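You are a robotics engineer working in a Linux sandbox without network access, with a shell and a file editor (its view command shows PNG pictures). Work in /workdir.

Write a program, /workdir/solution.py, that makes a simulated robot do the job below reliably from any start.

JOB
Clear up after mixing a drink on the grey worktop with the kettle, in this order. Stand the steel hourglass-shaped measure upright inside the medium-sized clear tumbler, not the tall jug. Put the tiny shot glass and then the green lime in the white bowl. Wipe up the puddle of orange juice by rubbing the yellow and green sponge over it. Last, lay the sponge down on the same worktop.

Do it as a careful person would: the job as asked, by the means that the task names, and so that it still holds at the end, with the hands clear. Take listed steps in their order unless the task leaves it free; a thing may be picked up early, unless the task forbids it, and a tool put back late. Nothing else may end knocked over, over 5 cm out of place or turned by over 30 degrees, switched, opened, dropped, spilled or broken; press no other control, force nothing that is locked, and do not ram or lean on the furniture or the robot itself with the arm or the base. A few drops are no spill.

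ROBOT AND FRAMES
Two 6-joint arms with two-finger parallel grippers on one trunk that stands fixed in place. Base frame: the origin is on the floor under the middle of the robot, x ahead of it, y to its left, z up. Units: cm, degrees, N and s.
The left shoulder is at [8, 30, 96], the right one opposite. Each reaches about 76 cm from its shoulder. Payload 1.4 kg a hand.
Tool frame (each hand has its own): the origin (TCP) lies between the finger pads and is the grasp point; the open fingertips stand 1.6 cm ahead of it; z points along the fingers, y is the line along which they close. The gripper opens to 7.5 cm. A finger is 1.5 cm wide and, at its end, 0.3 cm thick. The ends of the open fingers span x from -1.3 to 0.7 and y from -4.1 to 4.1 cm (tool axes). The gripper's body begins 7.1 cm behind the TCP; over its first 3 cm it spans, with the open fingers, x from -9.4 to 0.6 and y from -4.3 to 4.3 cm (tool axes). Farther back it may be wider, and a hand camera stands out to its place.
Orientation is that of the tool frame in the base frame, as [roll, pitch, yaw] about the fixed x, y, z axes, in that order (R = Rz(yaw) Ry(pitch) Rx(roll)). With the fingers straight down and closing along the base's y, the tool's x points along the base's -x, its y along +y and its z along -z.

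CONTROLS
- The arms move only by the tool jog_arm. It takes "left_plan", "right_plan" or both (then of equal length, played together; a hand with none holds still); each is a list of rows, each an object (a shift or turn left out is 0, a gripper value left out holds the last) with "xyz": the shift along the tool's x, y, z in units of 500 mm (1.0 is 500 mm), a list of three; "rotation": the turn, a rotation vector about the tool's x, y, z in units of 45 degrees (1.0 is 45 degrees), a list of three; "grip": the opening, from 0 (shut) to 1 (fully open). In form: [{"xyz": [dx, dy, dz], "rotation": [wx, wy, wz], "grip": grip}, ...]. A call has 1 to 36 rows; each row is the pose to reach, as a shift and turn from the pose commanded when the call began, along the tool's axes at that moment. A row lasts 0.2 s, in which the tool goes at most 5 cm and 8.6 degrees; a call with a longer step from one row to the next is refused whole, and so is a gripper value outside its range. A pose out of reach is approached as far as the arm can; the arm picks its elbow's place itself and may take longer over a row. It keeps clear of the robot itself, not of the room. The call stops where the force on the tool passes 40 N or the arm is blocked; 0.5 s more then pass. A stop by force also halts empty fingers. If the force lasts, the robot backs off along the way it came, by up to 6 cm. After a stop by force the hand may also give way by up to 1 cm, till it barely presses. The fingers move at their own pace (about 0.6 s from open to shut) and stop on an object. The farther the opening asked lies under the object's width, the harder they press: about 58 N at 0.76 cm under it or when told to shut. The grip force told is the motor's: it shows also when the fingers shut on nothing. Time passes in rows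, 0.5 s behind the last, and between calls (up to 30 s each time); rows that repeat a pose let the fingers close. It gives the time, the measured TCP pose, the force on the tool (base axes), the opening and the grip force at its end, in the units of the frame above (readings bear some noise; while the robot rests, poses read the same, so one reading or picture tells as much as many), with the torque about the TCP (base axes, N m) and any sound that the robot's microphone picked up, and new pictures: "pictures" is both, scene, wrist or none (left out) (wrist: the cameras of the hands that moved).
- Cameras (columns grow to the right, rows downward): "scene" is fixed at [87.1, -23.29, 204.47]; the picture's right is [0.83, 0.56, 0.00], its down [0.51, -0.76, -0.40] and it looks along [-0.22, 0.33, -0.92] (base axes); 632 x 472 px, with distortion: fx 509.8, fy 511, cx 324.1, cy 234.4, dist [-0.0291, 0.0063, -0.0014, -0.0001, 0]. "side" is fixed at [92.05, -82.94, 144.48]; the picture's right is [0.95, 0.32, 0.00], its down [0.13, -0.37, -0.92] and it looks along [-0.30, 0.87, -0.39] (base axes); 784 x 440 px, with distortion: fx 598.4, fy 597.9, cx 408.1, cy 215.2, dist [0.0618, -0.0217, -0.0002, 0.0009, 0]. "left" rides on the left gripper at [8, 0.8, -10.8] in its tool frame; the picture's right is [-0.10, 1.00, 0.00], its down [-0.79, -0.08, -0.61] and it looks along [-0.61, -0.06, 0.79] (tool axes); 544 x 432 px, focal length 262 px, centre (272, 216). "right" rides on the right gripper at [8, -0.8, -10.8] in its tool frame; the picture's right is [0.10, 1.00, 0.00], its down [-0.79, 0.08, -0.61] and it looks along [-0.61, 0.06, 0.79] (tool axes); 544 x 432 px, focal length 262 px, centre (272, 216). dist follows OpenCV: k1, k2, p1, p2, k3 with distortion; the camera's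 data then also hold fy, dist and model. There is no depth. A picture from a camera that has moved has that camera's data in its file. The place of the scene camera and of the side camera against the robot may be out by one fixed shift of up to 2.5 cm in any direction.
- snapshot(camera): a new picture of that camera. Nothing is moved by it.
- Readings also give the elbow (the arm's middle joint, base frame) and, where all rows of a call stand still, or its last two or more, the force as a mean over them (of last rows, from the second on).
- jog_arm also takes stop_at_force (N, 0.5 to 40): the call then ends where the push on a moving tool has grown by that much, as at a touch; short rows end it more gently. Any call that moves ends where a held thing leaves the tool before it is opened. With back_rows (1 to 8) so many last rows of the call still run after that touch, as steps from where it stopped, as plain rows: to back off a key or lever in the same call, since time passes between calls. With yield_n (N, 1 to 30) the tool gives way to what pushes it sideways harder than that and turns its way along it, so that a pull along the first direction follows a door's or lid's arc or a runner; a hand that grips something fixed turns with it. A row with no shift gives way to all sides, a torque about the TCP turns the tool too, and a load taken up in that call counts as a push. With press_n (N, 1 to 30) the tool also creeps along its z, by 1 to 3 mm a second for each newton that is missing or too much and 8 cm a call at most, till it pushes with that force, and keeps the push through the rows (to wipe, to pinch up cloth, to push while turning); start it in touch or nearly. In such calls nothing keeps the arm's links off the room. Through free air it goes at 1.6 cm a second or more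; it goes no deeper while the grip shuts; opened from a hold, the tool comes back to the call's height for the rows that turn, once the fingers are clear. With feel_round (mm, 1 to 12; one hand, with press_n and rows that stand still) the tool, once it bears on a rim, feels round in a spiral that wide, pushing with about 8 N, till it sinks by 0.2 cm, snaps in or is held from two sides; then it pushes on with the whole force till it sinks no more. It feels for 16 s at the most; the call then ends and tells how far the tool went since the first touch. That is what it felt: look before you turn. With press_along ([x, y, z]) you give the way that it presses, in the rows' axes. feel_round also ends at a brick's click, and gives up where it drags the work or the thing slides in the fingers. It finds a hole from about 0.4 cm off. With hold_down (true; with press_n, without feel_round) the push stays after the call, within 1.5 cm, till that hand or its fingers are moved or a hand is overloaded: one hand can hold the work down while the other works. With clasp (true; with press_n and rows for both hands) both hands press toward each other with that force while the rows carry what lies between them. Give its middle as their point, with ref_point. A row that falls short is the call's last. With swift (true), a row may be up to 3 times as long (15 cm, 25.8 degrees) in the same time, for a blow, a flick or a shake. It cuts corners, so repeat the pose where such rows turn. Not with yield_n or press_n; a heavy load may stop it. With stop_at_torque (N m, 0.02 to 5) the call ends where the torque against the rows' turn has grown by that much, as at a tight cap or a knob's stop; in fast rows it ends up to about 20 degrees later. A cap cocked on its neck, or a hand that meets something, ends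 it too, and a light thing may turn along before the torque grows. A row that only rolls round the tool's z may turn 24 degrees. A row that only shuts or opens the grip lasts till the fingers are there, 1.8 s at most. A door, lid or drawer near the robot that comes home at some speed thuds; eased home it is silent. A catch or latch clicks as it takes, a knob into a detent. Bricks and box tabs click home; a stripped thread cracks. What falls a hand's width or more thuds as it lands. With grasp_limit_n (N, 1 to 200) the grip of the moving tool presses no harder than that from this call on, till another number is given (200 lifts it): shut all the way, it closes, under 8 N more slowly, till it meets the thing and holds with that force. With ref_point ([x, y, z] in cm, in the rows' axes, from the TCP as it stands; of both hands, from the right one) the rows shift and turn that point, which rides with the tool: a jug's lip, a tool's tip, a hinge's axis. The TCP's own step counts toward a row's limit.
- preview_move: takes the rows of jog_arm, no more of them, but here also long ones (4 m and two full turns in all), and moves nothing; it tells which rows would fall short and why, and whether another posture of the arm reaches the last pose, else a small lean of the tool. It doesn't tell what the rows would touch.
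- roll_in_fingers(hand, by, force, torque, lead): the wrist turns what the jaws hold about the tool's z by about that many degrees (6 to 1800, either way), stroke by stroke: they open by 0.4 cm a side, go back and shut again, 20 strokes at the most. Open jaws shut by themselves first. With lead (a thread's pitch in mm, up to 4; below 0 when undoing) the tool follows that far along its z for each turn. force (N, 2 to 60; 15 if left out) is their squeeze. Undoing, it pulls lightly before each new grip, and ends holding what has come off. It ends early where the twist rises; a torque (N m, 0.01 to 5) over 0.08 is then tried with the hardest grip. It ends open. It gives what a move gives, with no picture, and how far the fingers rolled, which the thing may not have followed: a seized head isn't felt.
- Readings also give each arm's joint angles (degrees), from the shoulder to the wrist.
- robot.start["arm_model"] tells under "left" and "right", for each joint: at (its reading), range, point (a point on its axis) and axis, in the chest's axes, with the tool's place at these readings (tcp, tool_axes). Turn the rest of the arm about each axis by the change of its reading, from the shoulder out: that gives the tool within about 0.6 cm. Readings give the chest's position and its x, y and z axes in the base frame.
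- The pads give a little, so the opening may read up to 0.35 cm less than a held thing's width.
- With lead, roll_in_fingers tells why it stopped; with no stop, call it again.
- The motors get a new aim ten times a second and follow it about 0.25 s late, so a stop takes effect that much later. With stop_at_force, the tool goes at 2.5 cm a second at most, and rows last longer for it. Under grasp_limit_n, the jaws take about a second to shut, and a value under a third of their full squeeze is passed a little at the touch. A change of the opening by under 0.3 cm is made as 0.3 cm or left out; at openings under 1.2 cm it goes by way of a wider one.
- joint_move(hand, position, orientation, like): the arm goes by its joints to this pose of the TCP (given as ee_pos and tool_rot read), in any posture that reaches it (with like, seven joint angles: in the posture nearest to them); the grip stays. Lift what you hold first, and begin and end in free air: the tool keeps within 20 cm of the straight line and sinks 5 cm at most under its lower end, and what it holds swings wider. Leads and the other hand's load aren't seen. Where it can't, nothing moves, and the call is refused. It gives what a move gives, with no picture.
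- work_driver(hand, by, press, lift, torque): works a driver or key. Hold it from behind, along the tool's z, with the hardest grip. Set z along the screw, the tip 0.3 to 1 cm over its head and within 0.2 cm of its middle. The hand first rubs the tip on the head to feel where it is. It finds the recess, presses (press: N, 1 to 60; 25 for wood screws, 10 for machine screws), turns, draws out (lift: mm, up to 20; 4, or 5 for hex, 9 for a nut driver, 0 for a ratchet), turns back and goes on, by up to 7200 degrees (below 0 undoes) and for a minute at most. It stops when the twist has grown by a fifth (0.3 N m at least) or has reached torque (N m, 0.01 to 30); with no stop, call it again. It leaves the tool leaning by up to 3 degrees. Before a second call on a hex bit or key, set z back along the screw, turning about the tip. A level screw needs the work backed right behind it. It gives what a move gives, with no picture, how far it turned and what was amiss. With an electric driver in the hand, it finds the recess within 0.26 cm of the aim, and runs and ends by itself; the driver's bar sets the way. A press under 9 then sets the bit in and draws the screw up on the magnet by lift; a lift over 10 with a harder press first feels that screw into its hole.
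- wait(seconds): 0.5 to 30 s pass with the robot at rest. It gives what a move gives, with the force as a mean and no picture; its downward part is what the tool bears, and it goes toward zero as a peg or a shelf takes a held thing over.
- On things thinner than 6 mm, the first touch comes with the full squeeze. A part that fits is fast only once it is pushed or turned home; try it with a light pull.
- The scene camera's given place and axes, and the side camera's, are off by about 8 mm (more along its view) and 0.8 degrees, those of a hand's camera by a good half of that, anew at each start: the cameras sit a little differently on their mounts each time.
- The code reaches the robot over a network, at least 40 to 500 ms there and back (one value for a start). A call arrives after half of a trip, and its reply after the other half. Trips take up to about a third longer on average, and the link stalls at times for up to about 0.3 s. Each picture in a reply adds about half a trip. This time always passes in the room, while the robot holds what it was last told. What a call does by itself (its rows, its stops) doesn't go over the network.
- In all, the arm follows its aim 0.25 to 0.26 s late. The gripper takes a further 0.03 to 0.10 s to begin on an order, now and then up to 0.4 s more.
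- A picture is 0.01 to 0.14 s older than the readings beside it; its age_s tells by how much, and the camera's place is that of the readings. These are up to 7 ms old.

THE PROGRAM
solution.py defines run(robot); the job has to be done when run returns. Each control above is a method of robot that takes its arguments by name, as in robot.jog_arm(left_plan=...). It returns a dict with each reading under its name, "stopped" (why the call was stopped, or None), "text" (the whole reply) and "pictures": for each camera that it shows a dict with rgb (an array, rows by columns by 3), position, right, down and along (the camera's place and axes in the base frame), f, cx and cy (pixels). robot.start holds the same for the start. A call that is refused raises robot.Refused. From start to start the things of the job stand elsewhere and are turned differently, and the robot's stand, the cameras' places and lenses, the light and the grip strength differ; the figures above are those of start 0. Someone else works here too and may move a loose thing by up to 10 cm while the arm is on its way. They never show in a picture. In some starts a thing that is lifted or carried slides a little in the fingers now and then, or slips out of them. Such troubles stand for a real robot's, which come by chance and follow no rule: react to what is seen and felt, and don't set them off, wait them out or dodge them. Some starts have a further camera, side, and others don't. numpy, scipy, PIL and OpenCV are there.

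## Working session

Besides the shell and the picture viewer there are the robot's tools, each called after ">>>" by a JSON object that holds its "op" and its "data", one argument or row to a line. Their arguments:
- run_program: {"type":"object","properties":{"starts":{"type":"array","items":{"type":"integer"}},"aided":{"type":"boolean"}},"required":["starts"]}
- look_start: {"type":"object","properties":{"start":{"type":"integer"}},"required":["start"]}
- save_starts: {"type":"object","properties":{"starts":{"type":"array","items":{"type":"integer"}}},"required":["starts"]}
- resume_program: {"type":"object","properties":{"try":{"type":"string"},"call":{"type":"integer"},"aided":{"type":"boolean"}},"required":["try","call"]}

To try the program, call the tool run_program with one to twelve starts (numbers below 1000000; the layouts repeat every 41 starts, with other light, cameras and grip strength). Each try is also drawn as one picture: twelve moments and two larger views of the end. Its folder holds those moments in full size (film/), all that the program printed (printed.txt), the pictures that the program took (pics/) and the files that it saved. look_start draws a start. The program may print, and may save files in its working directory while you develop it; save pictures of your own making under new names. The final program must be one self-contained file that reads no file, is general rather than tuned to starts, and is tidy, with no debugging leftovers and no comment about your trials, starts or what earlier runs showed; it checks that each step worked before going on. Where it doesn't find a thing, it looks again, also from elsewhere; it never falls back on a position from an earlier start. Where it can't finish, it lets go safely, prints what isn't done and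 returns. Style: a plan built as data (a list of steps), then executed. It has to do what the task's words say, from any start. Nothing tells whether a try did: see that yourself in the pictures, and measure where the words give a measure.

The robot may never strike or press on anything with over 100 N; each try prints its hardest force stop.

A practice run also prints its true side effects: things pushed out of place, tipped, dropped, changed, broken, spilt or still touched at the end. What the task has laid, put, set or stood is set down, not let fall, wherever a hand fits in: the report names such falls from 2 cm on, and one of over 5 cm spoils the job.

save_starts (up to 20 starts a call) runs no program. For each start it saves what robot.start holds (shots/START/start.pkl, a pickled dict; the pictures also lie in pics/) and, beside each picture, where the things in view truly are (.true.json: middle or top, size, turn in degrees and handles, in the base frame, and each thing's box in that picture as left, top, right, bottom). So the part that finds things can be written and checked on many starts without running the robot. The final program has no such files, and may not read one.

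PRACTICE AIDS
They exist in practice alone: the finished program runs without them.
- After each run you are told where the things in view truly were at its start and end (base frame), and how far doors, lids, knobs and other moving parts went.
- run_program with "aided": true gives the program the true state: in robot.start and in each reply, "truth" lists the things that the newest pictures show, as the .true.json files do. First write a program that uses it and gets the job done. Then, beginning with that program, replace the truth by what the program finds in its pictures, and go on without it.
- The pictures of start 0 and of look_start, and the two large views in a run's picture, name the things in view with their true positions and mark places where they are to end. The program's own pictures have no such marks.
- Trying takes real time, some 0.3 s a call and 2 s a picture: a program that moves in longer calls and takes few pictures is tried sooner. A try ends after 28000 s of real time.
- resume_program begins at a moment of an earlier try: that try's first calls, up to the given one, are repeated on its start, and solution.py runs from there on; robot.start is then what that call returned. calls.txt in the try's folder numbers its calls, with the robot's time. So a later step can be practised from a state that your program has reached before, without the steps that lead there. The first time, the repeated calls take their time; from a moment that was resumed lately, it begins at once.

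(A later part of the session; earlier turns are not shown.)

```bash
cd /workdir; cat src/c_overhead.py src/d_world.py
```

```text
# ------------------------------------------------------------------------- finding things from above

class Overhead:
    """A picture redrawn as a plan of the worktop, and the finders that work on such plans."""

    STEP = 0.25
    MARGIN = 3.0

    def __init__(self, view, lens, worktop):
        self.view, self.lens, self.worktop = view, lens, worktop
        self.xs = np.arange(-self.MARGIN, WORKTOP[0], self.STEP)
        self.ys = np.arange(-WORKTOP[1] - self.MARGIN, 0, self.STEP)
        self.cells = worktop.world(grid(self.xs, self.ys, [0])).reshape(len(self.xs), len(self.ys), 3)

    def plan(self, name, height):
        return sample(self.view.maps[name], self.lens.project(self.cells + UP * height))

    def circles(self, name, height, radii, count=24):
        """For each direction in turn, plans of the values that lie at these radii from each cell."""
        fine = self.STEP / 2
        pad = int(max(radii) / fine) + 2
        xs, ys = (v[0] + fine * np.arange(-pad, 2 * len(v) + pad) for v in (self.xs, self.ys))
        pixels = self.lens.project(self.worktop.world(grid(xs[::4], ys[::4], [height])))
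        pixels = pixels.reshape(len(xs[::4]), len(ys[::4]), 2).astype(np.float32)
        pixels = cv2.warpAffine(pixels, np.eye(2, 3) * 4, (len(ys), len(xs)), borderMode=cv2.BORDER_REPLICATE)
        plan = cv2.remap(self.view.maps[name], pixels, None, cv2.INTER_CUBIC, borderMode=cv2.BORDER_REPLICATE)
        for spoke in compass(round_angles(count)):
            shifts = pad + np.round(np.outer(radii, spoke[:2]) / fine).astype(int)
            yield [plan[i:i + 2 * len(self.xs):2, j:j + 2 * len(self.ys):2] for i, j in shifts]

    def ring_scores(self, name, base=0.0):
        """How well each cell does as the middle of a round thing whose foot stands `base` high."""
        height = base + PROFILES[name][-1][0]

        def mean(values):
            total = count = 0
            for count, value in enumerate(values, 1):
                total = total + np.clip(value, -1, 1)
            return total / count

        if name == "tumbler":
            return mean((np.minimum(a, c) - b) / 0.06 for a, b, c in self.circles("light", height, (3.3, 3.85, 4.4)))
        if name == "shot glass":
            return mean((np.minimum(a, d) - np.minimum(b, c)) / 0.15
                        for a, b, c, d in self.circles("light", height, (1.2, 1.95, 2.15, 2.85)))
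        if name == "measure":
            step = mean((b - a) / 0.4 for a, b in self.circles("light", height, (1.65, 2.6)))
            plan = self.plan("light", height)
            dark = cv2.erode(blur(plan, 2), disc(5))
            glint = cv2.dilate(cv2.morphologyEx(self.plan("light", height - 3), cv2.MORPH_TOPHAT, disc(6)), disc(4))
            return 0.5 * step + 0.25 * np.clip(-dark / 0.4 - 1.5, -1, 1) + 0.25 * np.clip(glint / 0.4 - 1, -1, 1)
        if name == "bowl":
            return mean(np.minimum(b - c, a + 0.15) / 0.15 for a, b, c in self.circles("light", height, (5, 7.1, 7.9)))
        if name == "mug":
            cream = mean(2 * a - 1 for a, in self.circles("cream", height, (3.4,)))
            return (cream + mean((b - a) / 0.15 for a, b in self.circles("light", height, (2.9, 3.7)))) / 2
        ring = mean(np.clip(np.minimum(b - a - 0.2, -0.9 - a) / 0.3, 0, 1)
                    for a, b in self.circles("light", 2.3, (8.4, 9.4), 48))
        return ring + mean((-0.4 - a) / 0.3 for a, in self.circles("light", height, (4.5,))) / 2 - 0.5

    def best_ring(self, name, free, shunned, base=0.0):
        """The likeliest foot of a round thing among the `free` cells, and its score."""
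        own = self.worktop.own(self.cells)
        free = free & (own[..., 0] > 0) & (own[..., 0] < WORKTOP[0] - 8) & (own[..., 1] > -WORKTOP[1] - 1) & (own[..., 1] < -2)
        scores = np.where(free, blur(self.ring_scores(name, base), 0.6), -1)
        for foot in shunned:
            scores[apart(self.cells, foot) < 3] -= 0.25
        best = np.unravel_index(scores.argmax(), scores.shape)
        return self.cells[best] + UP * base, float(scores[best])

    def darkened(self, earlier, free):
        """The `free` cells, some way apart, that have darkened since an earlier picture; the most darkened first."""
        change = blur(sample(earlier.maps["light"] - self.view.maps["light"], self.lens.project(self.cells + 2 * UP)), 5) * free
        while change.max() > 0.05:
            cell = self.cells[np.unravel_index(change.argmax(), change.shape)]
            change[apart(self.cells, cell) < 4] = 0
            yield cell

    def handle_yaw(self, name, foot):
        """The direction in which the mug's or the kettle's handle stands out."""
        yaws = round_angles(72)
        spots = {"mug": [(0, 6.6, z) for z in (3.5, 5, 6.5, 8)],
                 "kettle": [(0, 11.7, z) for z in (9, 13, 17)] + [(SWITCH, r, 4) for r in (10.5, 11, 11.5)]}[name]
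        pixels = self.lens.project(np.stack([foot + compass(yaws + a) * r + UP * z for a, r, z in spots], 1))
        if name == "mug":
            values = sample(self.view.maps["cream"], pixels)
        else:
            values = np.clip(-sample(self.view.maps["light"], pixels), 0, 0.8)
        beside = np.maximum(np.roll(values, 3, 0), np.roll(values, -3, 0))
        return yaws[(values - 0.7 * beside).mean(1).argmax()]

    def blobs(self, colour, height, level=0.5):
        """Patches of a colour, largest first, as (area, cells, border)."""
        mask = (blur(self.plan(colour, height), 0.7) > level).astype(np.uint8)
        found = []
        for contour in cv2.findContours(mask, cv2.RETR_EXTERNAL, cv2.CHAIN_APPROX_NONE)[0]:
            filled = cv2.drawContours(np.zeros_like(mask), [contour], 0, 1, -1) > 0
            found.append((filled.sum() * self.STEP ** 2, self.cells[filled],
                          self.cells[contour[:, 0, 1], contour[:, 0, 0]]))
        return sorted(found, key=lambda blob: -blob[0])

    def find_blob(self, name, base=0.0):
        """The foot and the long direction of the lime or the sponge, or None."""
        colour, height, low, high = {"lime": ("lime", LIME[2], 12, 32), "sponge": ("green", 2 * SPONGE[2], 30, 70)}[name]
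        for area, cells, _ in self.blobs(colour, base + height):
            if low < area < high:
                long = np.linalg.eigh(np.cov(cells[:, :2].T))[1][:, 1]
                return cells.mean(0) + UP * base, bearing(long)
        return None

    def find_puddle(self):
        """The middle of the puddle and its border (anticlockwise, about the middle), or None."""
        for area, cells, border in self.blobs("orange", 0.0)[:1]:
            if area > 5:
                middle = cells.mean(0)
                border = sum(np.roll(border - middle, k, 0) for k in (-1, 0, 1)) / 3
                if np.cross(border, np.roll(border, -1, 0))[:, 2].sum() < 0:
                    border = border[::-1]
                out = np.cross(unit(np.roll(border, -2, 0) - np.roll(border, 2, 0)), UP)
                return middle, (border + out * self.STEP / 2)[::2]
        return None


def find_worktop(view, lens):
    """The worktop's front corner at the wall and its turn, from its front, back and side edges."""
    depth, width = WORKTOP

    def strength(points, out):
        pixels = lens.project(points)
        edge = view.edge("bright", pixels, unit(lens.project(points + out) - pixels))
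        return (edge / (1 + abs(edge)) * view.shows(pixels)).mean(-1)

    best = (-np.inf,)
    fronts, sides = np.arange(22, 65, 0.25), np.arange(20, 85, 0.25)
    for yaw in np.arange(-8, 8.1, 0.5):
        axes = turn(UP * yaw)
        lines = grid(fronts, np.linspace(-15, 30, 30), [TOP]).reshape(len(fronts), -1, 3) @ axes.T
        x = strength(lines, -axes[:, 0]) + strength(lines + depth * axes[:, 0], axes[:, 0])
        front = fronts[x.argmax()]
        lines = grid(sides, front + np.linspace(2, 0.6 * depth, 24), [TOP])[:, [1, 0, 2]]
        y = strength(lines.reshape(len(sides), -1, 3) @ axes.T, axes[:, 1])
        y += 0.3 * (sides - sides[0]) / np.ptp(sides)
        if x.max() + y.max() > best[0]:
            best = (x.max() + y.max(), axes @ [front, sides[y.argmax()], TOP], yaw)
    return best[1:]


# -------------------------------------------------------------------------------- what the robot knows

class Cover:
    """Which body is nearest to the camera at each pixel."""

    def __init__(self, view, lens, bodies, bowl=None):
        self.view, self.lens, self.bowl = view, lens, bowl
        self.names = list(bodies)
        self.owner = np.full(view.size[::-1], -1, np.int16)
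        self.depth = np.full(view.size[::-1], np.inf, np.float32)
        hulls = [(np.linalg.norm(hull.mean(0) - lens.place), k, hull)
                 for k, name in enumerate(self.names) for hull in bodies[name] if lens.depth(hull).max() > 1]
        for depth, k, hull in sorted(hulls, key=lambda entry: -entry[0]):
            polygon = cv2.convexHull(np.round(lens.project(hull)).astype(np.int32))
            for image, value in ((self.owner, k), (self.depth, float(depth))):
                cv2.fillConvexPoly(image, polygon, value)
                cv2.polylines(image, [polygon], True, value, 5)

    def sees(self, points, name=None, bulk=0.0):
        """Which points lie in the picture with no other body in front of them."""
        pixels = self.lens.project(points)
        x, y = np.moveaxis(np.clip(np.round(pixels), 0, self.view.size - 1).astype(int), -1, 0)
        clear = self.depth[y, x] > np.linalg.norm(points - self.lens.place, axis=-1) + bulk
        if name in self.names:
            clear |= self.owner[y, x] == self.names.index(name)
        if self.bowl and name != "bowl":
            rim, (height, width) = self.bowl.foot, HOLLOWS["bowl"][-1]
            sight = self.lens.place - points
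            crossing = points + sight * np.maximum(rim[2] + height - points[..., 2:], 0) / np.maximum(sight[..., 2:], 0.1)
            inside = (clear | (self.owner[y, x] == self.names.index("bowl"))) & (apart(crossing, rim) < width - 0.3)
            clear = np.where(apart(points, rim) < width, inside, clear)
        return clear & self.view.shows(pixels) & (self.lens.depth(points) > 3)


class World:
    """A Kalman filter over the things' poses and the errors of the cameras and joint readings."""

    SPREADS = {                              # shifts and turns that are expected before anything is seen
        "scene": [1.6] * 3 + [0.6] * 3,      # of the overhead camera
        "joints": [0.45, 0.45, 0.45, 3.8, 2.6, 2.6, 0.5, 0.5, 0.5],     # of the six joints, then of the tool
        "mount": [0.45] * 3 + [0.3] * 3,     # of a hand camera
        "play": [0.15] * 3 + [0.35] * 3,     # of a hand, new with each picture
    }
    SEEN = {"puddle": 0.45, "lime": 0.4, "sponge": 0.4, "bowl": 0.35, "worktop": 0.35, "fingers": 0.3,
            "measure": 0.3, "tumbler": 0.3, "shot glass": 0.3}
    CLEAR = ("tumbler", "shot glass")

    def __init__(self, start):
        self.kinematics = {hand: Kinematics(start, hand) for hand in HANDS}
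        self.state, self.spread, self.slots = np.zeros(0), np.zeros((0, 0)), {}
        self.things = {}
        self.holders = {}                    # the hands that carry things; these are kept in the tool frame
        self.unseen = set()                  # things that have not been seen since they may have moved
        self.renew("scene", self.SPREADS["scene"])
        for hand in HANDS:
            for part in ("joints", "mount", "play"):
                self.renew((hand, part), self.SPREADS[part])

    def renew(self, key, spreads):
        """Forget what is known of these entries of the state, or add them."""
        if key not in self.slots:
            self.slots[key] = len(self.state) + np.arange(len(spreads))
            self.state = np.pad(self.state, (0, len(spreads)))
            self.spread = np.pad(self.spread, (0, len(spreads)))
        slot = self.slots[key]
        self.state[slot] = self.spread[slot] = self.spread[:, slot] = 0
        self.loosen(key, spreads)

    def loosen(self, key, spreads):
        self.spread[self.slots[key], self.slots[key]] += np.square(spreads)

    def put(self, thing, doubt, holder=None):
        self.forget(thing.name)
        self.things[thing.name] = thing
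        if holder:
            self.holders[thing.name] = holder
        self.renew(thing.name, doubt * self.freedom(thing.name))

    def forget(self, name):
        self.things.pop(name, None)
        self.holders.pop(name, None)
        self.unseen.discard(name)

    def freedom(self, name):
        """The shifts and turns that a thing can make, for each centimetre of doubt."""
        if name in self.holders:             # it slides mainly along its own upright axis
            return np.array([0.3, 0.04, 1, 0, 5, 0])
        raised = name == "lime" and self.things[name].foot[2] > TOP + 0.5
        return np.array([1, 1, 0.4 * raised, 0, 0, {"sponge": 5, "worktop": 0.3, "puddle": 0}.get(name, 10)])

    def thing(self, name, state=None):
        if name not in self.things:
            raise Trouble(f"the {name} is not to be seen")
        change, thing = (self.state if state is None else state)[self.slots[name]], self.things[name]
        rotation, foot = turn(change[3:]), thing.foot + change[:3]
        if name in self.holders:
            closing, upright = np.array([0, 1, 0]), thing.axes[:, 2]
            foot = rotation @ (thing.foot + change[:3] @ [np.cross(closing, upright), closing, upright])
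        return Thing(name, foot, rotation @ thing.axes, thing.border)

    def standing(self):
        return [self.thing(name) for name in self.things if name not in self.holders]

    def load(self, hand):
        return next((self.thing(name) for name, holder in self.holders.items() if holder == hand), None)

    def errors(self, hand, state=None):
        """The errors of an arm's joint readings, and the shift that keeps its tool near where it is read."""
        arm, errors = self.kinematics[hand], (self.state if state is None else state)[self.slots[hand, "joints"]]
        return errors[:6], errors[6:] + arm.tcp - arm.forward(arm.at + errors[:6])[0]

    def pose_at(self, hand, joints, state=None):
        """Where the tool truly is when the joints read so."""
        arm, play = self.kinematics[hand], (self.state if state is None else state)[self.slots[hand, "play"]]
        errors, shift = self.errors(hand, state)
        place, axes = arm.forward(joints + errors + arm.nudges(tuple(joints)) @ shift)
        return place + play[:3], turn(play[3:]) @ axes

    def true_pose(self, hand, reply, state=None):
        return self.pose_at(hand, self.kinematics[hand].inverse(*tool_pose(reply, hand))[0], state)

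    def read_joints(self, hand, place, axes):
        """How the joints read when the tool truly is there."""
        arm, (errors, shift) = self.kinematics[hand], self.errors(hand)
        target, axes = place - shift, turn(-self.state[self.slots[hand, "play"]][3:]) @ axes
        joints = arm.inverse(target, axes)[0] - errors
        for _ in range(4):
            target = target + 0.8 * np.clip(place - self.pose_at(hand, joints)[0], -0.7, 0.7)
            closer, reach = arm.inverse(target, axes)
            if reach < 0.3:
                break
            joints = closer - errors
        return joints

    def lens(self, view, state=None, in_hand=False):
        """A picture's camera in the base frame, or a hand camera in its tool's frame."""
        state = self.state if state is None else state
        if view.camera == "scene":
            error = state[self.slots["scene"]]
            return view.lens.at(view.lens.place + error[:3], turn(error[3:]) @ view.lens.axes)
        read_place, read_axes = tool_pose(view.reply, view.camera)
        error = state[self.slots[view.camera, "mount"]]
        place = read_axes.T @ (view.lens.place - read_place) + error[:3]
        axes = turn(error[3:]) @ read_axes.T @ view.lens.axes
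        if in_hand:
            return view.lens.at(place, axes)
        tool_place, tool_axes = self.true_pose(view.camera, view.reply, state)
        return view.lens.at(tool_place + tool_axes @ place, tool_axes @ axes)

    def cover(self, view, without=()):
        bodies = {thing.name: thing.hulls() for thing in self.standing() if thing.name not in self.CLEAR + without}
        for hand, arm in self.kinematics.items():
            place, axes = self.true_pose(hand, view.reply)
            bodies[hand] = [place + hull @ axes.T for hull in hand_hulls(view.reply[hand + "_finger_gap"])]
            if self.load(hand):
                bodies[hand] += [place + hull @ axes.T for hull in self.load(hand).hulls()]
            if view.camera != hand:
                joints = np.vstack([arm.skeleton(arm.inverse(place, axes)[0]), place + axes @ [-4.4, 0, -9]])
                ball = unit(grid([-1, 0, 1], [-1, 0, 1], [-1, 0, 1]))
                bodies[hand] += [np.vstack([a + 4.5 * ball, b + 4.5 * ball]) for a, b in zip(joints, joints[1:])]
                bodies[hand] += [place + (ball * r + [x, y, z]) @ axes.T for x, y, z, r in hand_balls(GAP)[-4:]]
        return Cover(view, self.lens(view), bodies, self.thing("bowl") if "bowl" in bodies else None)

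    def track(self, view, name, cover=None, doubt=0.0, spotted=False):
        """Search a picture for a thing's outline near where it is expected, and learn from it.

        With `doubt` the thing may have been moved about that far; a thing that has been `spotted`
        in this very picture is not searched for. Returns how well the outline was seen, or None
        if it is out of sight.
        """
        hand, in_hand = view.camera, name == "fingers" or name in self.holders
        keys = ["scene"] if hand == "scene" else [(hand, "mount")] + [(hand, "joints"), (hand, "play")] * (not in_hand)
        slots = np.concatenate([self.slots[key] for key in keys + [name] if key in self.slots])
        lens = self.lens(view, in_hand=in_hand)
        edges = finger_outline(view.reply[hand + "_finger_gap"]) if name == "fingers" else self.thing(name).outline(lens.place)
        points = np.vstack([edge[1] for edge in edges])
        if name == "fingers":
            shown = view.shows(lens.project(points))
        elif in_hand:
            shown = Cover(view, lens, {hand: hand_hulls(view.reply[hand + "_finger_gap"])}).sees(points, bulk=4)
            if name == "lime":               # its top lies in the hand's shadow
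                shown &= self.thing(name).own(points)[:, 2] < 3.3
        else:
            shown = cover.sees(points, name)
        if shown.sum() < max(12, (0.35 if hand == "scene" else 0.22) * len(shown)):
            return None
        kinds, normals = (v[shown] for v in outline_normals(lens, edges))
        own = points[shown] if name == "fingers" else self.thing(name).own(points[shown])

        def pixels(change):
            state = self.state.copy()
            state[slots] += change
            return self.lens(view, state, in_hand).project(own if name == "fingers" else self.thing(name, state).world(own))

        def fitted(spreads):
            spread = self.spread[np.ix_(slots, slots)] + np.diag(np.pad(spreads, (len(slots) - 6, 0)) ** 2)
            scope = np.diag(np.pad(0.2 * self.freedom(name), (len(slots) - 6, 0)) ** 2) if spotted else spread
            return OutlineFit(view, pixels, kinds, normals, spread, scope)

        fit = fitted(np.zeros(6))
        if doubt and (in_hand or shown.mean() > 0.35):
            moved = fitted(doubt * self.freedom(name))
            if moved.score > max(fit.score + (0.06 if hand == "scene" else 0.2), self.SEEN[name] + 0.12):
                self.loosen(name, doubt * self.freedom(name))
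                fit = moved
        if fit.score > self.SEEN[name]:
            gain = self.spread[:, slots] @ fit.rows.T @ np.linalg.inv(fit.total)
            self.state = self.state + gain @ fit.surprise
            self.spread = self.spread - gain @ fit.total @ gain.T
            self.unseen.discard(name)
        return fit.score


def outline_normals(lens, edges):
    """Each outline point's kind of edge and its outward normal in the picture."""
    points, tangents, out = (np.vstack([edge[k] for edge in edges]) for k in (1, 2, 3))
    pixels = lens.project(points)
    normals = unit(lens.project(points + 0.02 * unit(tangents)) - pixels)[:, ::-1] * [1, -1]
    normals *= np.sign(((lens.project(points + 0.02 * unit(out)) - pixels) * normals).sum(-1, keepdims=True))
    return np.concatenate([[edge[0]] * len(edge[1]) for edge in edges]), normals


class OutlineFit:
    """Fits an outline to a picture. `pixels` gives its points for a change of some parameters."""

    def __init__(self, view, pixels, kinds, normals, spread, scope):
        self.view, self.pixels, self.kinds, self.normals, self.spread = view, pixels, kinds, normals, spread
        self.change = np.zeros(len(spread))
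        self.search(scope)
        for reach in (4.5, 3.0, 2.0)[kinds[0] not in ("green", "lime"):]:
            self.refine(reach)
        self.score = float(self.grade(self.pixels(self.change)))

    def strength(self, pixels):
        """Edge strengths at pixels of shape (..., points, 2)."""
        result = np.zeros(pixels.shape[:-1], np.float32)
        for kind in set(self.kinds):
            these = self.kinds == kind
            result[..., these] = self.view.edge(kind, pixels[..., these, :], self.normals[these])
        return result * self.view.shows(pixels, 1)

    def grade(self, pixels):
        strength = self.strength(pixels)
        return (strength / (1 + abs(strength))).mean(-1)

    def linearise(self):
        now = self.pixels(self.change)
        steps = 0.01 * np.eye(len(self.change))
        return now, np.stack([(self.pixels(self.change + step) - now) / 0.01 for step in steps], -1)

    def search(self, scope):
        """Try the outline on a grid along the three ways in which it is least certain."""
        now, slopes = self.linearise()
        values, vectors = np.linalg.eigh(scope)
        root = vectors * np.sqrt(np.maximum(values, 0))
        _, sizes, ways = np.linalg.svd(np.einsum("ni,nij->nj", self.normals, slopes) @ root, full_matrices=False)
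        sizes, ways = sizes[:3] * np.sqrt(2 / len(now)), ways[:3]
        centre, half = np.zeros(3), np.full(3, 3.5)
        while True:
            step = max(1.2, (np.prod(np.maximum(2 * half * sizes, 1.2)) / 9000) ** (1 / 3))
            counts = np.floor(half * sizes / step).astype(int)
            tries = centre + grid(*[np.arange(-n, n + 1) * step / max(size, 1e-6) for n, size in zip(counts, sizes)])
            changes = tries @ ways @ root.T
            shifts = (changes @ slopes.reshape(-1, len(root)).T).astype(np.float32)
            grades = self.grade(now.astype(np.float32) + shifts.reshape(len(tries), -1, 2))
            best = (grades - 0.006 * np.square(tries).sum(1)).argmax()
            centre, half = tries[best], 2 * step / np.maximum(sizes, 1e-6)
            if step <= 1.2:
                self.change = changes[best]
                return

    def refine(self, reach):
        """Match each point to the nearest edge along its normal, and solve for the parameters."""
        now, slopes = self.linearise()
        offsets = np.arange(-reach, reach + 0.01, 0.25)
        strength = self.strength(now + offsets[:, None, None] * self.normals)
        peaks = np.zeros_like(strength)
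        peaks[1:-1] = np.where((strength[1:-1] >= strength[:-2]) & (strength[1:-1] > strength[2:]), strength[1:-1], 0)
        peaks = peaks / (1 + abs(peaks)) * np.exp(-0.5 * (offsets[:, None] / reach) ** 2)
        found, quality = offsets[peaks.argmax(0)], peaks.max(0)
        self.rows = np.einsum("ni,nij->nj", self.normals, slopes)
        self.surprise = found + self.rows @ self.change
        shared = np.column_stack([self.normals, np.ones(len(now))]) * 0.45
        expected = self.rows @ self.spread @ self.rows.T + shared @ shared.T
        misfit = found
        for _ in range(3):
            noise = np.where(quality > 0.2, 0.35 * (1 + misfit ** 2) / np.maximum(quality, 0.2), 1e4)
            self.total = expected + np.diag(noise)
            weights = np.linalg.solve(self.total, self.surprise)
            misfit = noise * weights
        self.change = self.spread @ self.rows.T @ weights
```

```bash
cd /workdir; cat src/e_eyes.py src/f_planner.py
```

```text
class Eyes:
    """Turns pictures into knowledge of the world."""

    FOUND = {"bowl": 0.3, "kettle": 0.2, "mug": 0.4, "tumbler": 0.3, "shot glass": 0.5, "measure": 0.55}
    ORDER = ("puddle", "lime", "sponge", "bowl", "kettle", "mug", "tumbler", "shot glass", "measure")
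    HOMES = {"measure": "tumbler", "shot glass": "bowl", "lime": "bowl"}

    def __init__(self, world):
        self.world = world
        self.guessed = set()                 # round things that no hand camera has borne out yet
        self.shunned = {name: [] for name in self.FOUND}      # where they were guessed to be in vain

    def open(self, reply, camera):
        """A picture, balanced against the worktop's grey."""
        world, view = self.world, View(reply, camera)
        if camera != "scene":
            world.renew((camera, "play"), world.SPREADS["play"])
            world.loosen((camera, "joints"), 0.05)
        if "worktop" not in world.things:
            view.balance(view.lens.project(grid(np.arange(50, 80), np.arange(-25, 25), [TOP])))
            corner, yaw = find_worktop(view, view.lens)
            world.put(Thing("worktop", corner, turn(UP * yaw)), 3.0)
        cells = world.thing("worktop").world(grid(np.arange(1, 50, 1.5), np.arange(-70, -5, 1.5), [0]))
        view.balance(world.lens(view).project(cells[world.cover(view).sees(cells)]))
        return view

    def follow(self, view, watched=()):
        """Track all that a picture shows. Returns the scores of the things that should show."""
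        world, scores = self.world, {}
        load = world.load(view.camera)
        if load and load.name != "sponge":                  # a squeezed sponge has lost its shape
            world.loosen(load.name, 0.15 * world.freedom(load.name))
            for doubt in (1.0, 2.0):
                scores[load.name] = world.track(view, load.name, doubt=doubt)
                if (scores[load.name] or 0) > world.SEEN[load.name]:
                    break
        elif view.camera != "scene" and not load:
            world.track(view, "fingers")
        cover = world.cover(view)
        for name in sorted(world.SEEN, key=lambda name: name in watched):
            if name in world.things and name not in world.holders:
                scores[name] = world.track(view, name, cover, doubt=1.0 * (name in watched))
        scores = {name: score for name, score in scores.items() if score is not None}
        if view.camera != "scene":
            self.guessed -= {name for name, score in scores.items() if score > 0.35}
        return scores

    def find(self, view, names, scores):
        """Search a whole picture for these things. Returns the names of those that it shows in new places.

        A known thing is put elsewhere only if its outline fits there better than by its `scores`.
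        """
        world = self.world
        plan = Overhead(view, world.lens(view), world.thing("worktop"))
        sought, found = [name for name in self.ORDER if name in names], []
        for name in list(sought):
            thing = self.spot(plan, name, tuple(sought))
            if thing and name in world.things:
                score = self.try_out(thing, 3.0, [view], [world.cover(view, tuple(sought))], spotted=True)[0]
                if apart(thing.foot, world.thing(name).foot) < 1.2 or score < max(scores.get(name, 0), world.SEEN[name]) + 0.08:
                    thing = None
            if thing:
                self.guess(thing, 3.0)
                found.append(name)
            sought.remove(name)
        cover = world.cover(view)
        for name in found:
            if name in world.SEEN:
                world.track(view, name, cover, spotted=True)
        return found

    def find_toppled(self, name, views, earlier):
        """Search pictures for a thing on its side, where the first of them has darkened since `earlier`."""
        world, covers = self.world, [self.world.cover(view) for view in views]
        plan, bowl = Overhead(views[0], world.lens(views[0]), world.thing("worktop")), world.thing("bowl")
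        free = covers[0].sees(plan.cells + 2 * UP)
        for thing in world.standing():
            if thing.name not in ("worktop", "puddle"):
                free &= thing.distance(plan.cells + 2 * UP) > 0.8
        points = [bowl.foot + 0.5 * UP if within(cell, bowl) else cell for cell in plan.darkened(earlier, free)]
        fits = [self.try_out(toppled(name, point, yaw), 0.7, views, covers) for point in points[:2] for yaw in round_angles(18)]
        score, thing = max(fits, key=lambda fit: fit[0], default=(0, None))
        if score > 0.3:
            world.put(thing, 0.3)

    def try_out(self, thing, doubt, views, covers, **options):
        """The sum of the scores that pictures would give a thing near this pose, and its pose then."""
        trial = copy.deepcopy(self.world)
        trial.put(thing, doubt)
        score = sum(trial.track(view, thing.name, cover, **options) or 0 for view, cover in zip(views, covers))
        return score, trial.thing(thing.name)

    def guess(self, thing, doubt):
        self.world.put(thing, doubt)
        home = self.HOMES.get(thing.name)
        at_home = home in self.world.things and within(thing.middle, self.world.thing(home))
        if thing.name in self.FOUND and thing.name in World.SEEN and not at_home:
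            self.guessed.add(thing.name)

    def drop_guesses(self):
        """Give up the finds that no hand camera has borne out, but only once at any place."""
        for name in self.guessed & set(self.world.things):
            foot = self.world.thing(name).foot
            if all(apart(foot, other) > 3 for other in self.shunned[name]):
                self.shunned[name].append(foot)
                self.world.forget(name)
        self.guessed.clear()

    def juice(self, view, cells):
        """Which of these points on the worktop a picture shows, and which of them it shows wet."""
        seen = self.world.cover(view).sees(cells)
        return seen, seen & (sample(blur(view.maps["orange"], 1.0), self.world.lens(view).project(cells)) > 0.15)

    def spot(self, plan, name, unknown):
        """The thing as the plan shows it, on the worktop or in its container, or None."""
        world = self.world
        home = world.thing(self.HOMES[name]) if self.HOMES.get(name) in world.things else None
        if name == "puddle":
            puddle = plan.find_puddle()
            return puddle and Thing(name, puddle[0], np.eye(3), puddle[1])
        if name in ("lime", "sponge"):
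            blob = plan.find_blob(name)
            if blob and home and within(blob[0], home):
                blob = plan.find_blob(name, HOLLOWS[home.name][0][0] + 0.4)
            return blob and Thing(name, blob[0], turn(UP * blob[1]))
        contents = tuple(thing for thing, container in self.HOMES.items() if container == name)
        cover, rims = world.cover(plan.view, unknown + contents), plan.cells + UP * PROFILES[name][-1][0]
        free = cover.sees(rims, bulk=50)
        for thing in world.standing():
            if thing.name in PROFILES and thing.name not in unknown + contents:
                free &= apart(plan.cells, thing.foot) > radius(thing.name) + radius(name) - 0.5
        options = [plan.best_ring(name, free, self.shunned[name])]
        if home:
            floor, room = HOLLOWS[home.name][0]
            inside = (apart(plan.cells, home.foot) < room - 1) & cover.sees(rims + UP * floor)
            options.append(plan.best_ring(name, inside, [], floor))
        foot, score = max(options, key=lambda option: option[1])
        if score < self.FOUND[name]:
            return None
        return Thing(name, foot, turn(UP * (plan.handle_yaw(name, foot) if name in BOXES else 0.0)))


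def radius(name):
    return max(r for _, r in PROFILES[name])


def apart(points, other):
    """Distance in plan."""
    return np.linalg.norm((points - other)[..., :2], axis=-1)


def within(point, container):
    return apart(point, container.foot) < HOLLOWS[container.name][-1][1] - 1


# ---------------------------------------------------------------------------------------- planning

@dataclass(frozen=True)
class Grip:
    """How a thing is held."""
    seats: tuple                             # (height of a point on its axis, how far that is ahead of the TCP, cost)
    width: float
    force: float
    skews: tuple = ()                        # allowed angles between the hand's heading and its long axis
    sways: tuple = (0,)                      # allowed slopes of the line along which the fingers close
    give: float = 1.3                        # by how much the fingers may close beyond its width
    low_seats: tuple = ()                    # further seats for when it lies on its side

    @property
    def opening(self):
        return min(self.width + 2.2, GAP)

    def fits(self, gap):
        return self.width - self.give < gap < self.width + 0.9


GRIPS = {
    "measure": Grip(((7.8, 0, 0), (8.4, 0.1, 1), (8.5, 0.8, 2.5)), 4.2, 35, low_seats=((0.8, 0.3, 3), (0.8, 1, 6))),
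    "shot glass": Grip(((4.5, 0, 0), (5.3, 0.1, 1.2), (5.7, 0.7, 3), (5.9, 1.5, 8)), 4.6, 35,
                       low_seats=((3.5, 0.3, 0), (2.2, 0.3, 1), (1.0, 0.3, 2.5), (1.0, 1, 5))),
    "lime": Grip(((2.5, 0.2, 0), (2.7, 0.7, 1.2)), 4.75, 25, (0, -15, 15, -30, 30), (0, -12, 12)),
    "sponge": Grip(((2.4, 0, 0),), 6.2, 12, (0,), (0, -10, 10, -20, 20), 4.4),
}


@dataclass
class Goal:
    """Places where a thing may be set down."""
    feet: np.ndarray
    costs: np.ndarray
    entry: float                             # height of its foot from which it goes straight down
    tilts: tuple = (0,)                      # by how much it may be tilted as it is let go
    support: str = "worktop"
    axes: np.ndarray = field(default_factory=lambda: np.eye(3))      # its own axes there
    spins: tuple = tuple(round_angles(40))   # the turns about its upright axis that are as good
    strokes: np.ndarray = None               # shifts that it must be able to make there
    sight: np.ndarray = None                 # a line of sight that the arm should leave open


@dataclass
class Move:
    """A hand's pose at a thing; `held` is that thing in the tool frame."""
    cost: float
    hand: str = None
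    place: np.ndarray = None
    axes: np.ndarray = None
    held: Thing = None
    slant: float = 0.0                       # of the load at the start of its way down

    def way_down(self, entry):
        """Places and axes in which the load sinks from the entry height and comes upright."""
        foot, shares = self.place + self.axes @ self.held.foot, np.linspace(1, 0, 7)
        slanted = leaned(self.axes, self.slant * np.maximum(1.2 * shares - 0.2, 0))
        rise = max(entry - foot[2], 2.0) + 0.035 * self.slant
        return foot + np.outer(rise * shares, UP) - slanted @ self.held.foot, slanted


def leaned(axes, angle):
    """The tool's axes with the fingers raised by an angle."""
    return axes @ turn(np.multiply.outer(angle, [0, -1.0, 0]))


def seen_from(thing, place, axes):
    return Thing(thing.name, axes.T @ (thing.foot - place), axes.T @ thing.axes)


class Planner:
    """Chooses poses and routes by reach and clearance among the things as they stand now."""

    SPARE = 0.3                              # reach that is always kept in hand

    def __init__(self, world, without=None):
        self.arms = world.kinematics
        self.errors = {hand: world.errors(hand) for hand in HANDS}
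        self.things = {thing.name: thing for thing in world.standing() if thing.name not in ("puddle", without)}
        self.target = None                   # a wide container, to which the fingers may come closer

    def spare(self, hand, place, axes):
        return self.arms[hand].spare(place, axes, *self.errors[hand])

    def distance(self, points, ignored=()):
        middle = points.reshape(-1, 3).mean(0)
        extent = apart(points, middle).max() + 18
        return np.min([thing.distance(points) + 0.25 * (name == self.target) for name, thing in self.things.items()
                       if name == "worktop" or (name not in ignored and apart(thing.foot, middle) < extent)], axis=0)

    def balls(self, hand, place, axes, gap):
        """The middles and radii of balls that fill the hand and its arm, for arrays of poses."""
        arm, balls = self.arms[hand], hand_balls(round(gap, 1))
        bones = arm.skeleton(arm.inverse(place, axes)[0])
        links = np.einsum("kb,nbi->nki", [[0, 1, 0, 0], [0, .7, .3, 0], [0, .35, .65, 0], [0, 0, 1, 0], [0, 0, 0, 1]], bones)
        return np.concatenate([place[:, None] + apply(axes[:, None], balls[:, :3]), links], 1), np.r_[balls[:, 3], [4.5] * 5]

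    def clearance(self, hand, place, axes, gap):
        points, radii = self.balls(hand, place, axes, gap)
        return (self.distance(points) - radii).min(1)

    def hiding(self, hand, place, axes, sight):
        """A cost that grows as the arm comes near a line of sight."""
        points, radii = self.balls(hand, place, axes, GAP)
        distances = np.linalg.norm(np.cross(points - sight[0], unit(sight[1] - sight[0])), axis=-1)
        return np.maximum(14 - (distances - radii).min(1), 0)

    def load_clearance(self, place, axes, held, support=None):
        points = place[:, None] + apply(axes[:, None], np.unique(np.vstack(held.hulls()), axis=0))
        if support:
            points = points + UP * np.maximum(TOP + 2 - points[..., 2:], 0)
        return self.distance(points, (support,)).min(1)

    def costs(self, hand, place, axes, gap):
        """What speaks against each pose; infinite where it cannot be taken."""
        spare = self.spare(hand, place, axes)
        costs, able = np.full(len(place), np.inf), spare > self.SPARE
        if able.any():
            clear = self.clearance(hand, place[able], axes[able], gap)
            costs[able] = (np.interp(clear, [0, 0.4, 0.9, 1.6], [5, 1.8, 0.5, 0], np.inf)
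                           + np.interp(spare[able], [self.SPARE, 0.8, 1.5, 2.5], [4, 1.2, 0.35, 0]))
        return costs

    def awkwardness(self, hand, place, axes):
        joints = self.arms[hand].inverse(place, axes)[0]
        lean = np.degrees(np.arccos(np.clip(-axes[:, 2, 2], -1, 1)))
        return ((lean - 30) / 35) ** 2 + ((joints[:, 4] - 90) / 50) ** 2 + (joints[:, 5] / 90) ** 2

    def grasps(self, thing):
        """All ways to take a thing, the best first, each with a key for how it then sits in the hand."""
        grip = GRIPS[thing.name]
        headings = np.add.outer([0, 180], grip.skews).ravel() if grip.skews else round_angles(40)
        leans = np.r_[-40:70:5] if grip.skews else np.r_[-150:-25:5, 30:155:5] if thing.lying else np.r_[-40:50:5, 50:86:2.5]
        seats = np.array(grip.seats + grip.low_seats * int(thing.lying))
        options = grid(headings, leans, grip.sways, range(len(seats)))
        axes = thing.axes @ attitude(options[:, 0], options[:, 1]) @ turn(np.outer(options[:, 2], [1, 0, 0]))
        height, ahead, risk = seats[options[:, 3].astype(int)].T
        place = thing.world(np.outer(height, UP)) - ahead[:, None] * axes[:, :, 2]
        skews = (options[:, 0] + 90) % 180 - 90 if grip.skews else 0
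        moves = []
        for hand in HANDS:
            costs = np.maximum(self.costs(hand, place, axes, grip.opening),
                               self.costs(hand, *self.stand_off(hand, place, axes), grip.opening))
            costs += self.awkwardness(hand, place, axes) + (options[:, 2] / 12) ** 2 + (skews / 20) ** 2 + risk
            moves += [(Move(costs[k], hand, place[k], axes[k]), (hand, *options[k, 1:]))
                      for k in np.flatnonzero(np.isfinite(costs))]
        return sorted(moves, key=lambda move: move[0].cost)

    def grasp(self, thing, goal):
        """The best way to take a thing so that it can then be brought to the goal."""
        best, onward = Move(np.inf), {}
        for move, key in self.grasps(thing):
            if move.cost >= best.cost:
                break
            move.held = seen_from(thing, move.place, move.axes)
            if key not in onward:
                onward[key] = self.set_down(move.hand, move.held, goal, best.cost - move.cost).cost
            move.cost += onward[key]
            best = move if move.cost < best.cost else best
        return best

    def placings(self, hand, held, goal, limit):
        """The reachable poses that put a load at the goal, and their costs without regard to clearance."""
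        spins, tilts = grid(goal.spins, goal.tilts).T
        axes, pivot = leaned(goal.axes @ turn(np.outer(spins, UP)) @ held.axes.T, tilts), held.pivot
        offsets, middle = pivot - axes @ held.world(pivot), goal.feet.mean(0)
        hopeful = self.spare(hand, middle + offsets, axes) > -np.linalg.norm(goal.feet - middle, axis=1).max() - 1
        which, way = grid(np.arange(len(goal.feet)), np.flatnonzero(hopeful)).T
        place, axes = goal.feet[which] + offsets[way], axes[way]
        costs = goal.costs[which] + (tilts[way] / (1 + max(goal.tilts))) ** 2 + self.awkwardness(hand, place, axes)
        able = costs < limit
        able[able] = self.spare(hand, place[able], axes[able]) > self.SPARE
        return place[able], axes[able], costs[able]

    def set_down(self, hand, held, goal, limit=np.inf, near=None):
        """The best way to bring what a hand holds to the goal, if possible `near` an earlier choice."""
        self.target = "bowl" if goal.support == "bowl" else None
        place, axes, costs = self.placings(hand, held, goal, limit)
        if near:
            costs += np.linalg.norm(place - near.place, axis=1) / 5 + np.linalg.norm(axes - near.axes, axis=(1, 2))
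        if goal.sight is not None:
            costs += self.hiding(hand, place + UP * (goal.entry - TOP), axes, goal.sight)
        best, gap, order = Move(limit), GRIPS[held.name].width + 0.8, np.argsort(costs)
        for first in range(0, len(order), 150):
            batch = order[first:first + 150]
            if costs[batch[0]] >= best.cost:
                break
            strains = self.costs(hand, place[batch], axes[batch], gap)
            for _, strain, k in sorted(zip(costs[batch] + strains, strains, batch))[:20]:
                if costs[k] + strain >= best.cost:
                    break
                way_out = self.stand_off(hand, place[k], axes[k], np.array([0.3, 0.6, 1]))
                strain = max(strain, self.costs(hand, *way_out, gap).max())
                if goal.strokes is not None:
                    strain = max(strain, self.stroke_costs(Move(0.0, hand, place[k], axes[k], held), goal.strokes).max())
                for slant in (0, 10, 20):
                    move = Move(costs[k] + slant / 15, hand, place[k], axes[k], held, slant)
                    if move.cost + strain < best.cost:
                        move.cost += max(strain, self.costs(hand, *move.way_down(goal.entry), gap).max())
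                        best = move if move.cost < best.cost else best
        return best if best.hand else Move(np.inf)

    def stroke_costs(self, move, strokes):
        """What speaks against sliding a load over the worktop by each of these shifts."""
        poses = move.place + strokes, np.tile(move.axes, (len(strokes), 1, 1))
        clear = self.load_clearance(*poses, move.held, "worktop")
        return (self.costs(move.hand, *poses, GRIPS[move.held.name].width - 1)
                + np.where(clear < 0.3, np.inf, np.maximum(1.5 - clear, 0) ** 2))

    def raising(self, hand, place, axes, most):
        """The least turn in the arm's plane, of `most` at most, that brings each pose well within reach."""
        arm, angles = self.arms[hand], np.arange(0, most + 1, 2.5)
        across = unit(np.cross(place + axes @ arm.wrist - arm.foot, UP))
        raised = turn(across[..., None, :] * angles[:, None]) @ axes[..., None, :, :]
        spare = np.minimum(self.spare(hand, place[..., None, :], raised), self.SPARE + 0.7)
        return across * angles[spare.argmax(-1)][..., None]

    def retreats(self, hand, place, axes, rises=(0, 3, 6, 10, 15), backs=(0, 5, 10, 18)):
        """The pose itself, then the reachable ones so far above and behind it."""
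        places = place + grid(rises, backs)[1:] @ [UP, unit((self.arms[hand].foot - place) * [1, 1, 0])]
        turned = turn(self.raising(hand, places, axes, 45)) @ axes
        able = self.spare(hand, places, turned) > 0.5 * self.SPARE
        return [(place, axes)] + list(zip(places[able], turned[able]))

    def stand_off(self, hand, place, axes, share=1.0):
        """The pose from which the hand comes in to a grasp and to which it withdraws, or a share of the way."""
        up, back, part = 4.0 * UP, -3.0 * axes[..., :, 2], np.asarray(share)[..., None]
        return place + up * part + back * part ** 2, turn(part * self.raising(hand, place + up + back, axes, 12.5)) @ axes

    def step_back(self, hand, pose, gap, sight):
        """A near and free pose in which the arm leaves a line of sight open."""
        places, axes = (np.array(part) for part in zip(*self.retreats(hand, *pose)))
        lengths = np.linalg.norm(places - pose[0], axis=1)
        costs = self.costs(hand, places, axes, gap) + self.hiding(hand, places, axes, sight) + abs(lengths - 11) / 3
        return places[costs.argmin()], axes[costs.argmin()]

    def route(self, hand, start, end, gap, held=None):
        """Poses between which the joints can go straight, from start to end, clear of everything."""
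        if self.spare(hand, *end) < 0:
            raise Trouble("a pose is out of reach")
        arm, nodes = self.arms[hand], [self.retreats(hand, *pose) for pose in (start, end)]
        joints = [np.array([arm.inverse(*pose)[0] for pose in poses]) for poses in nodes]
        ends = np.array([start[0], end[0]])

        def clear(place, axes):
            clearance = self.clearance(hand, place, axes, gap)
            return np.minimum(clearance, self.load_clearance(place, axes, held)) if held else clearance

        at_ends = clear(ends, np.array([start[1], end[1]])) - 0.3
        if at_ends[1] < -0.6:
            raise Trouble("there is no room for the hand")

        def leg(a, b, margin):
            length = np.linalg.norm(arm.forward(a)[0] - arm.forward(b)[0]) + abs(a - b).max() / 4
            place, axes = arm.forward(np.linspace(a, b, int(length / 1.5) + 2))
            needed = np.minimum(margin, (at_ends + 0.25 * np.linalg.norm(place[:, None] - ends, axis=-1)).min(1))
            overhang = np.maximum(3 - self.things["worktop"].own(place)[:, 0], 0).mean() if held else 0
            return length * (1 + overhang) if (clear(place, axes) >= needed).all() else np.inf

        for margin in (2.5, 1.5, 0.7):
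            out, home = (np.array([leg(side[0], node, margin) for node in side]) for side in joints)
            spans = np.linalg.norm(np.array([p for p, _ in nodes[0]])[:, None] - [p for p, _ in nodes[1]], axis=-1)
            least, best = out[:, None] + spans + home, (np.inf,)
            for i, j in zip(*np.unravel_index(np.argsort(least, axis=None), least.shape)):
                if not least[i, j] < best[0] - 8:
                    break
                best = min(best, (out[i] + leg(joints[0][i], joints[1][j], margin) + home[j], i, j))
            if np.isfinite(best[0]):
                return [nodes[0][best[1]], nodes[1][best[2]], end]
        raise Trouble("no clear route")
```

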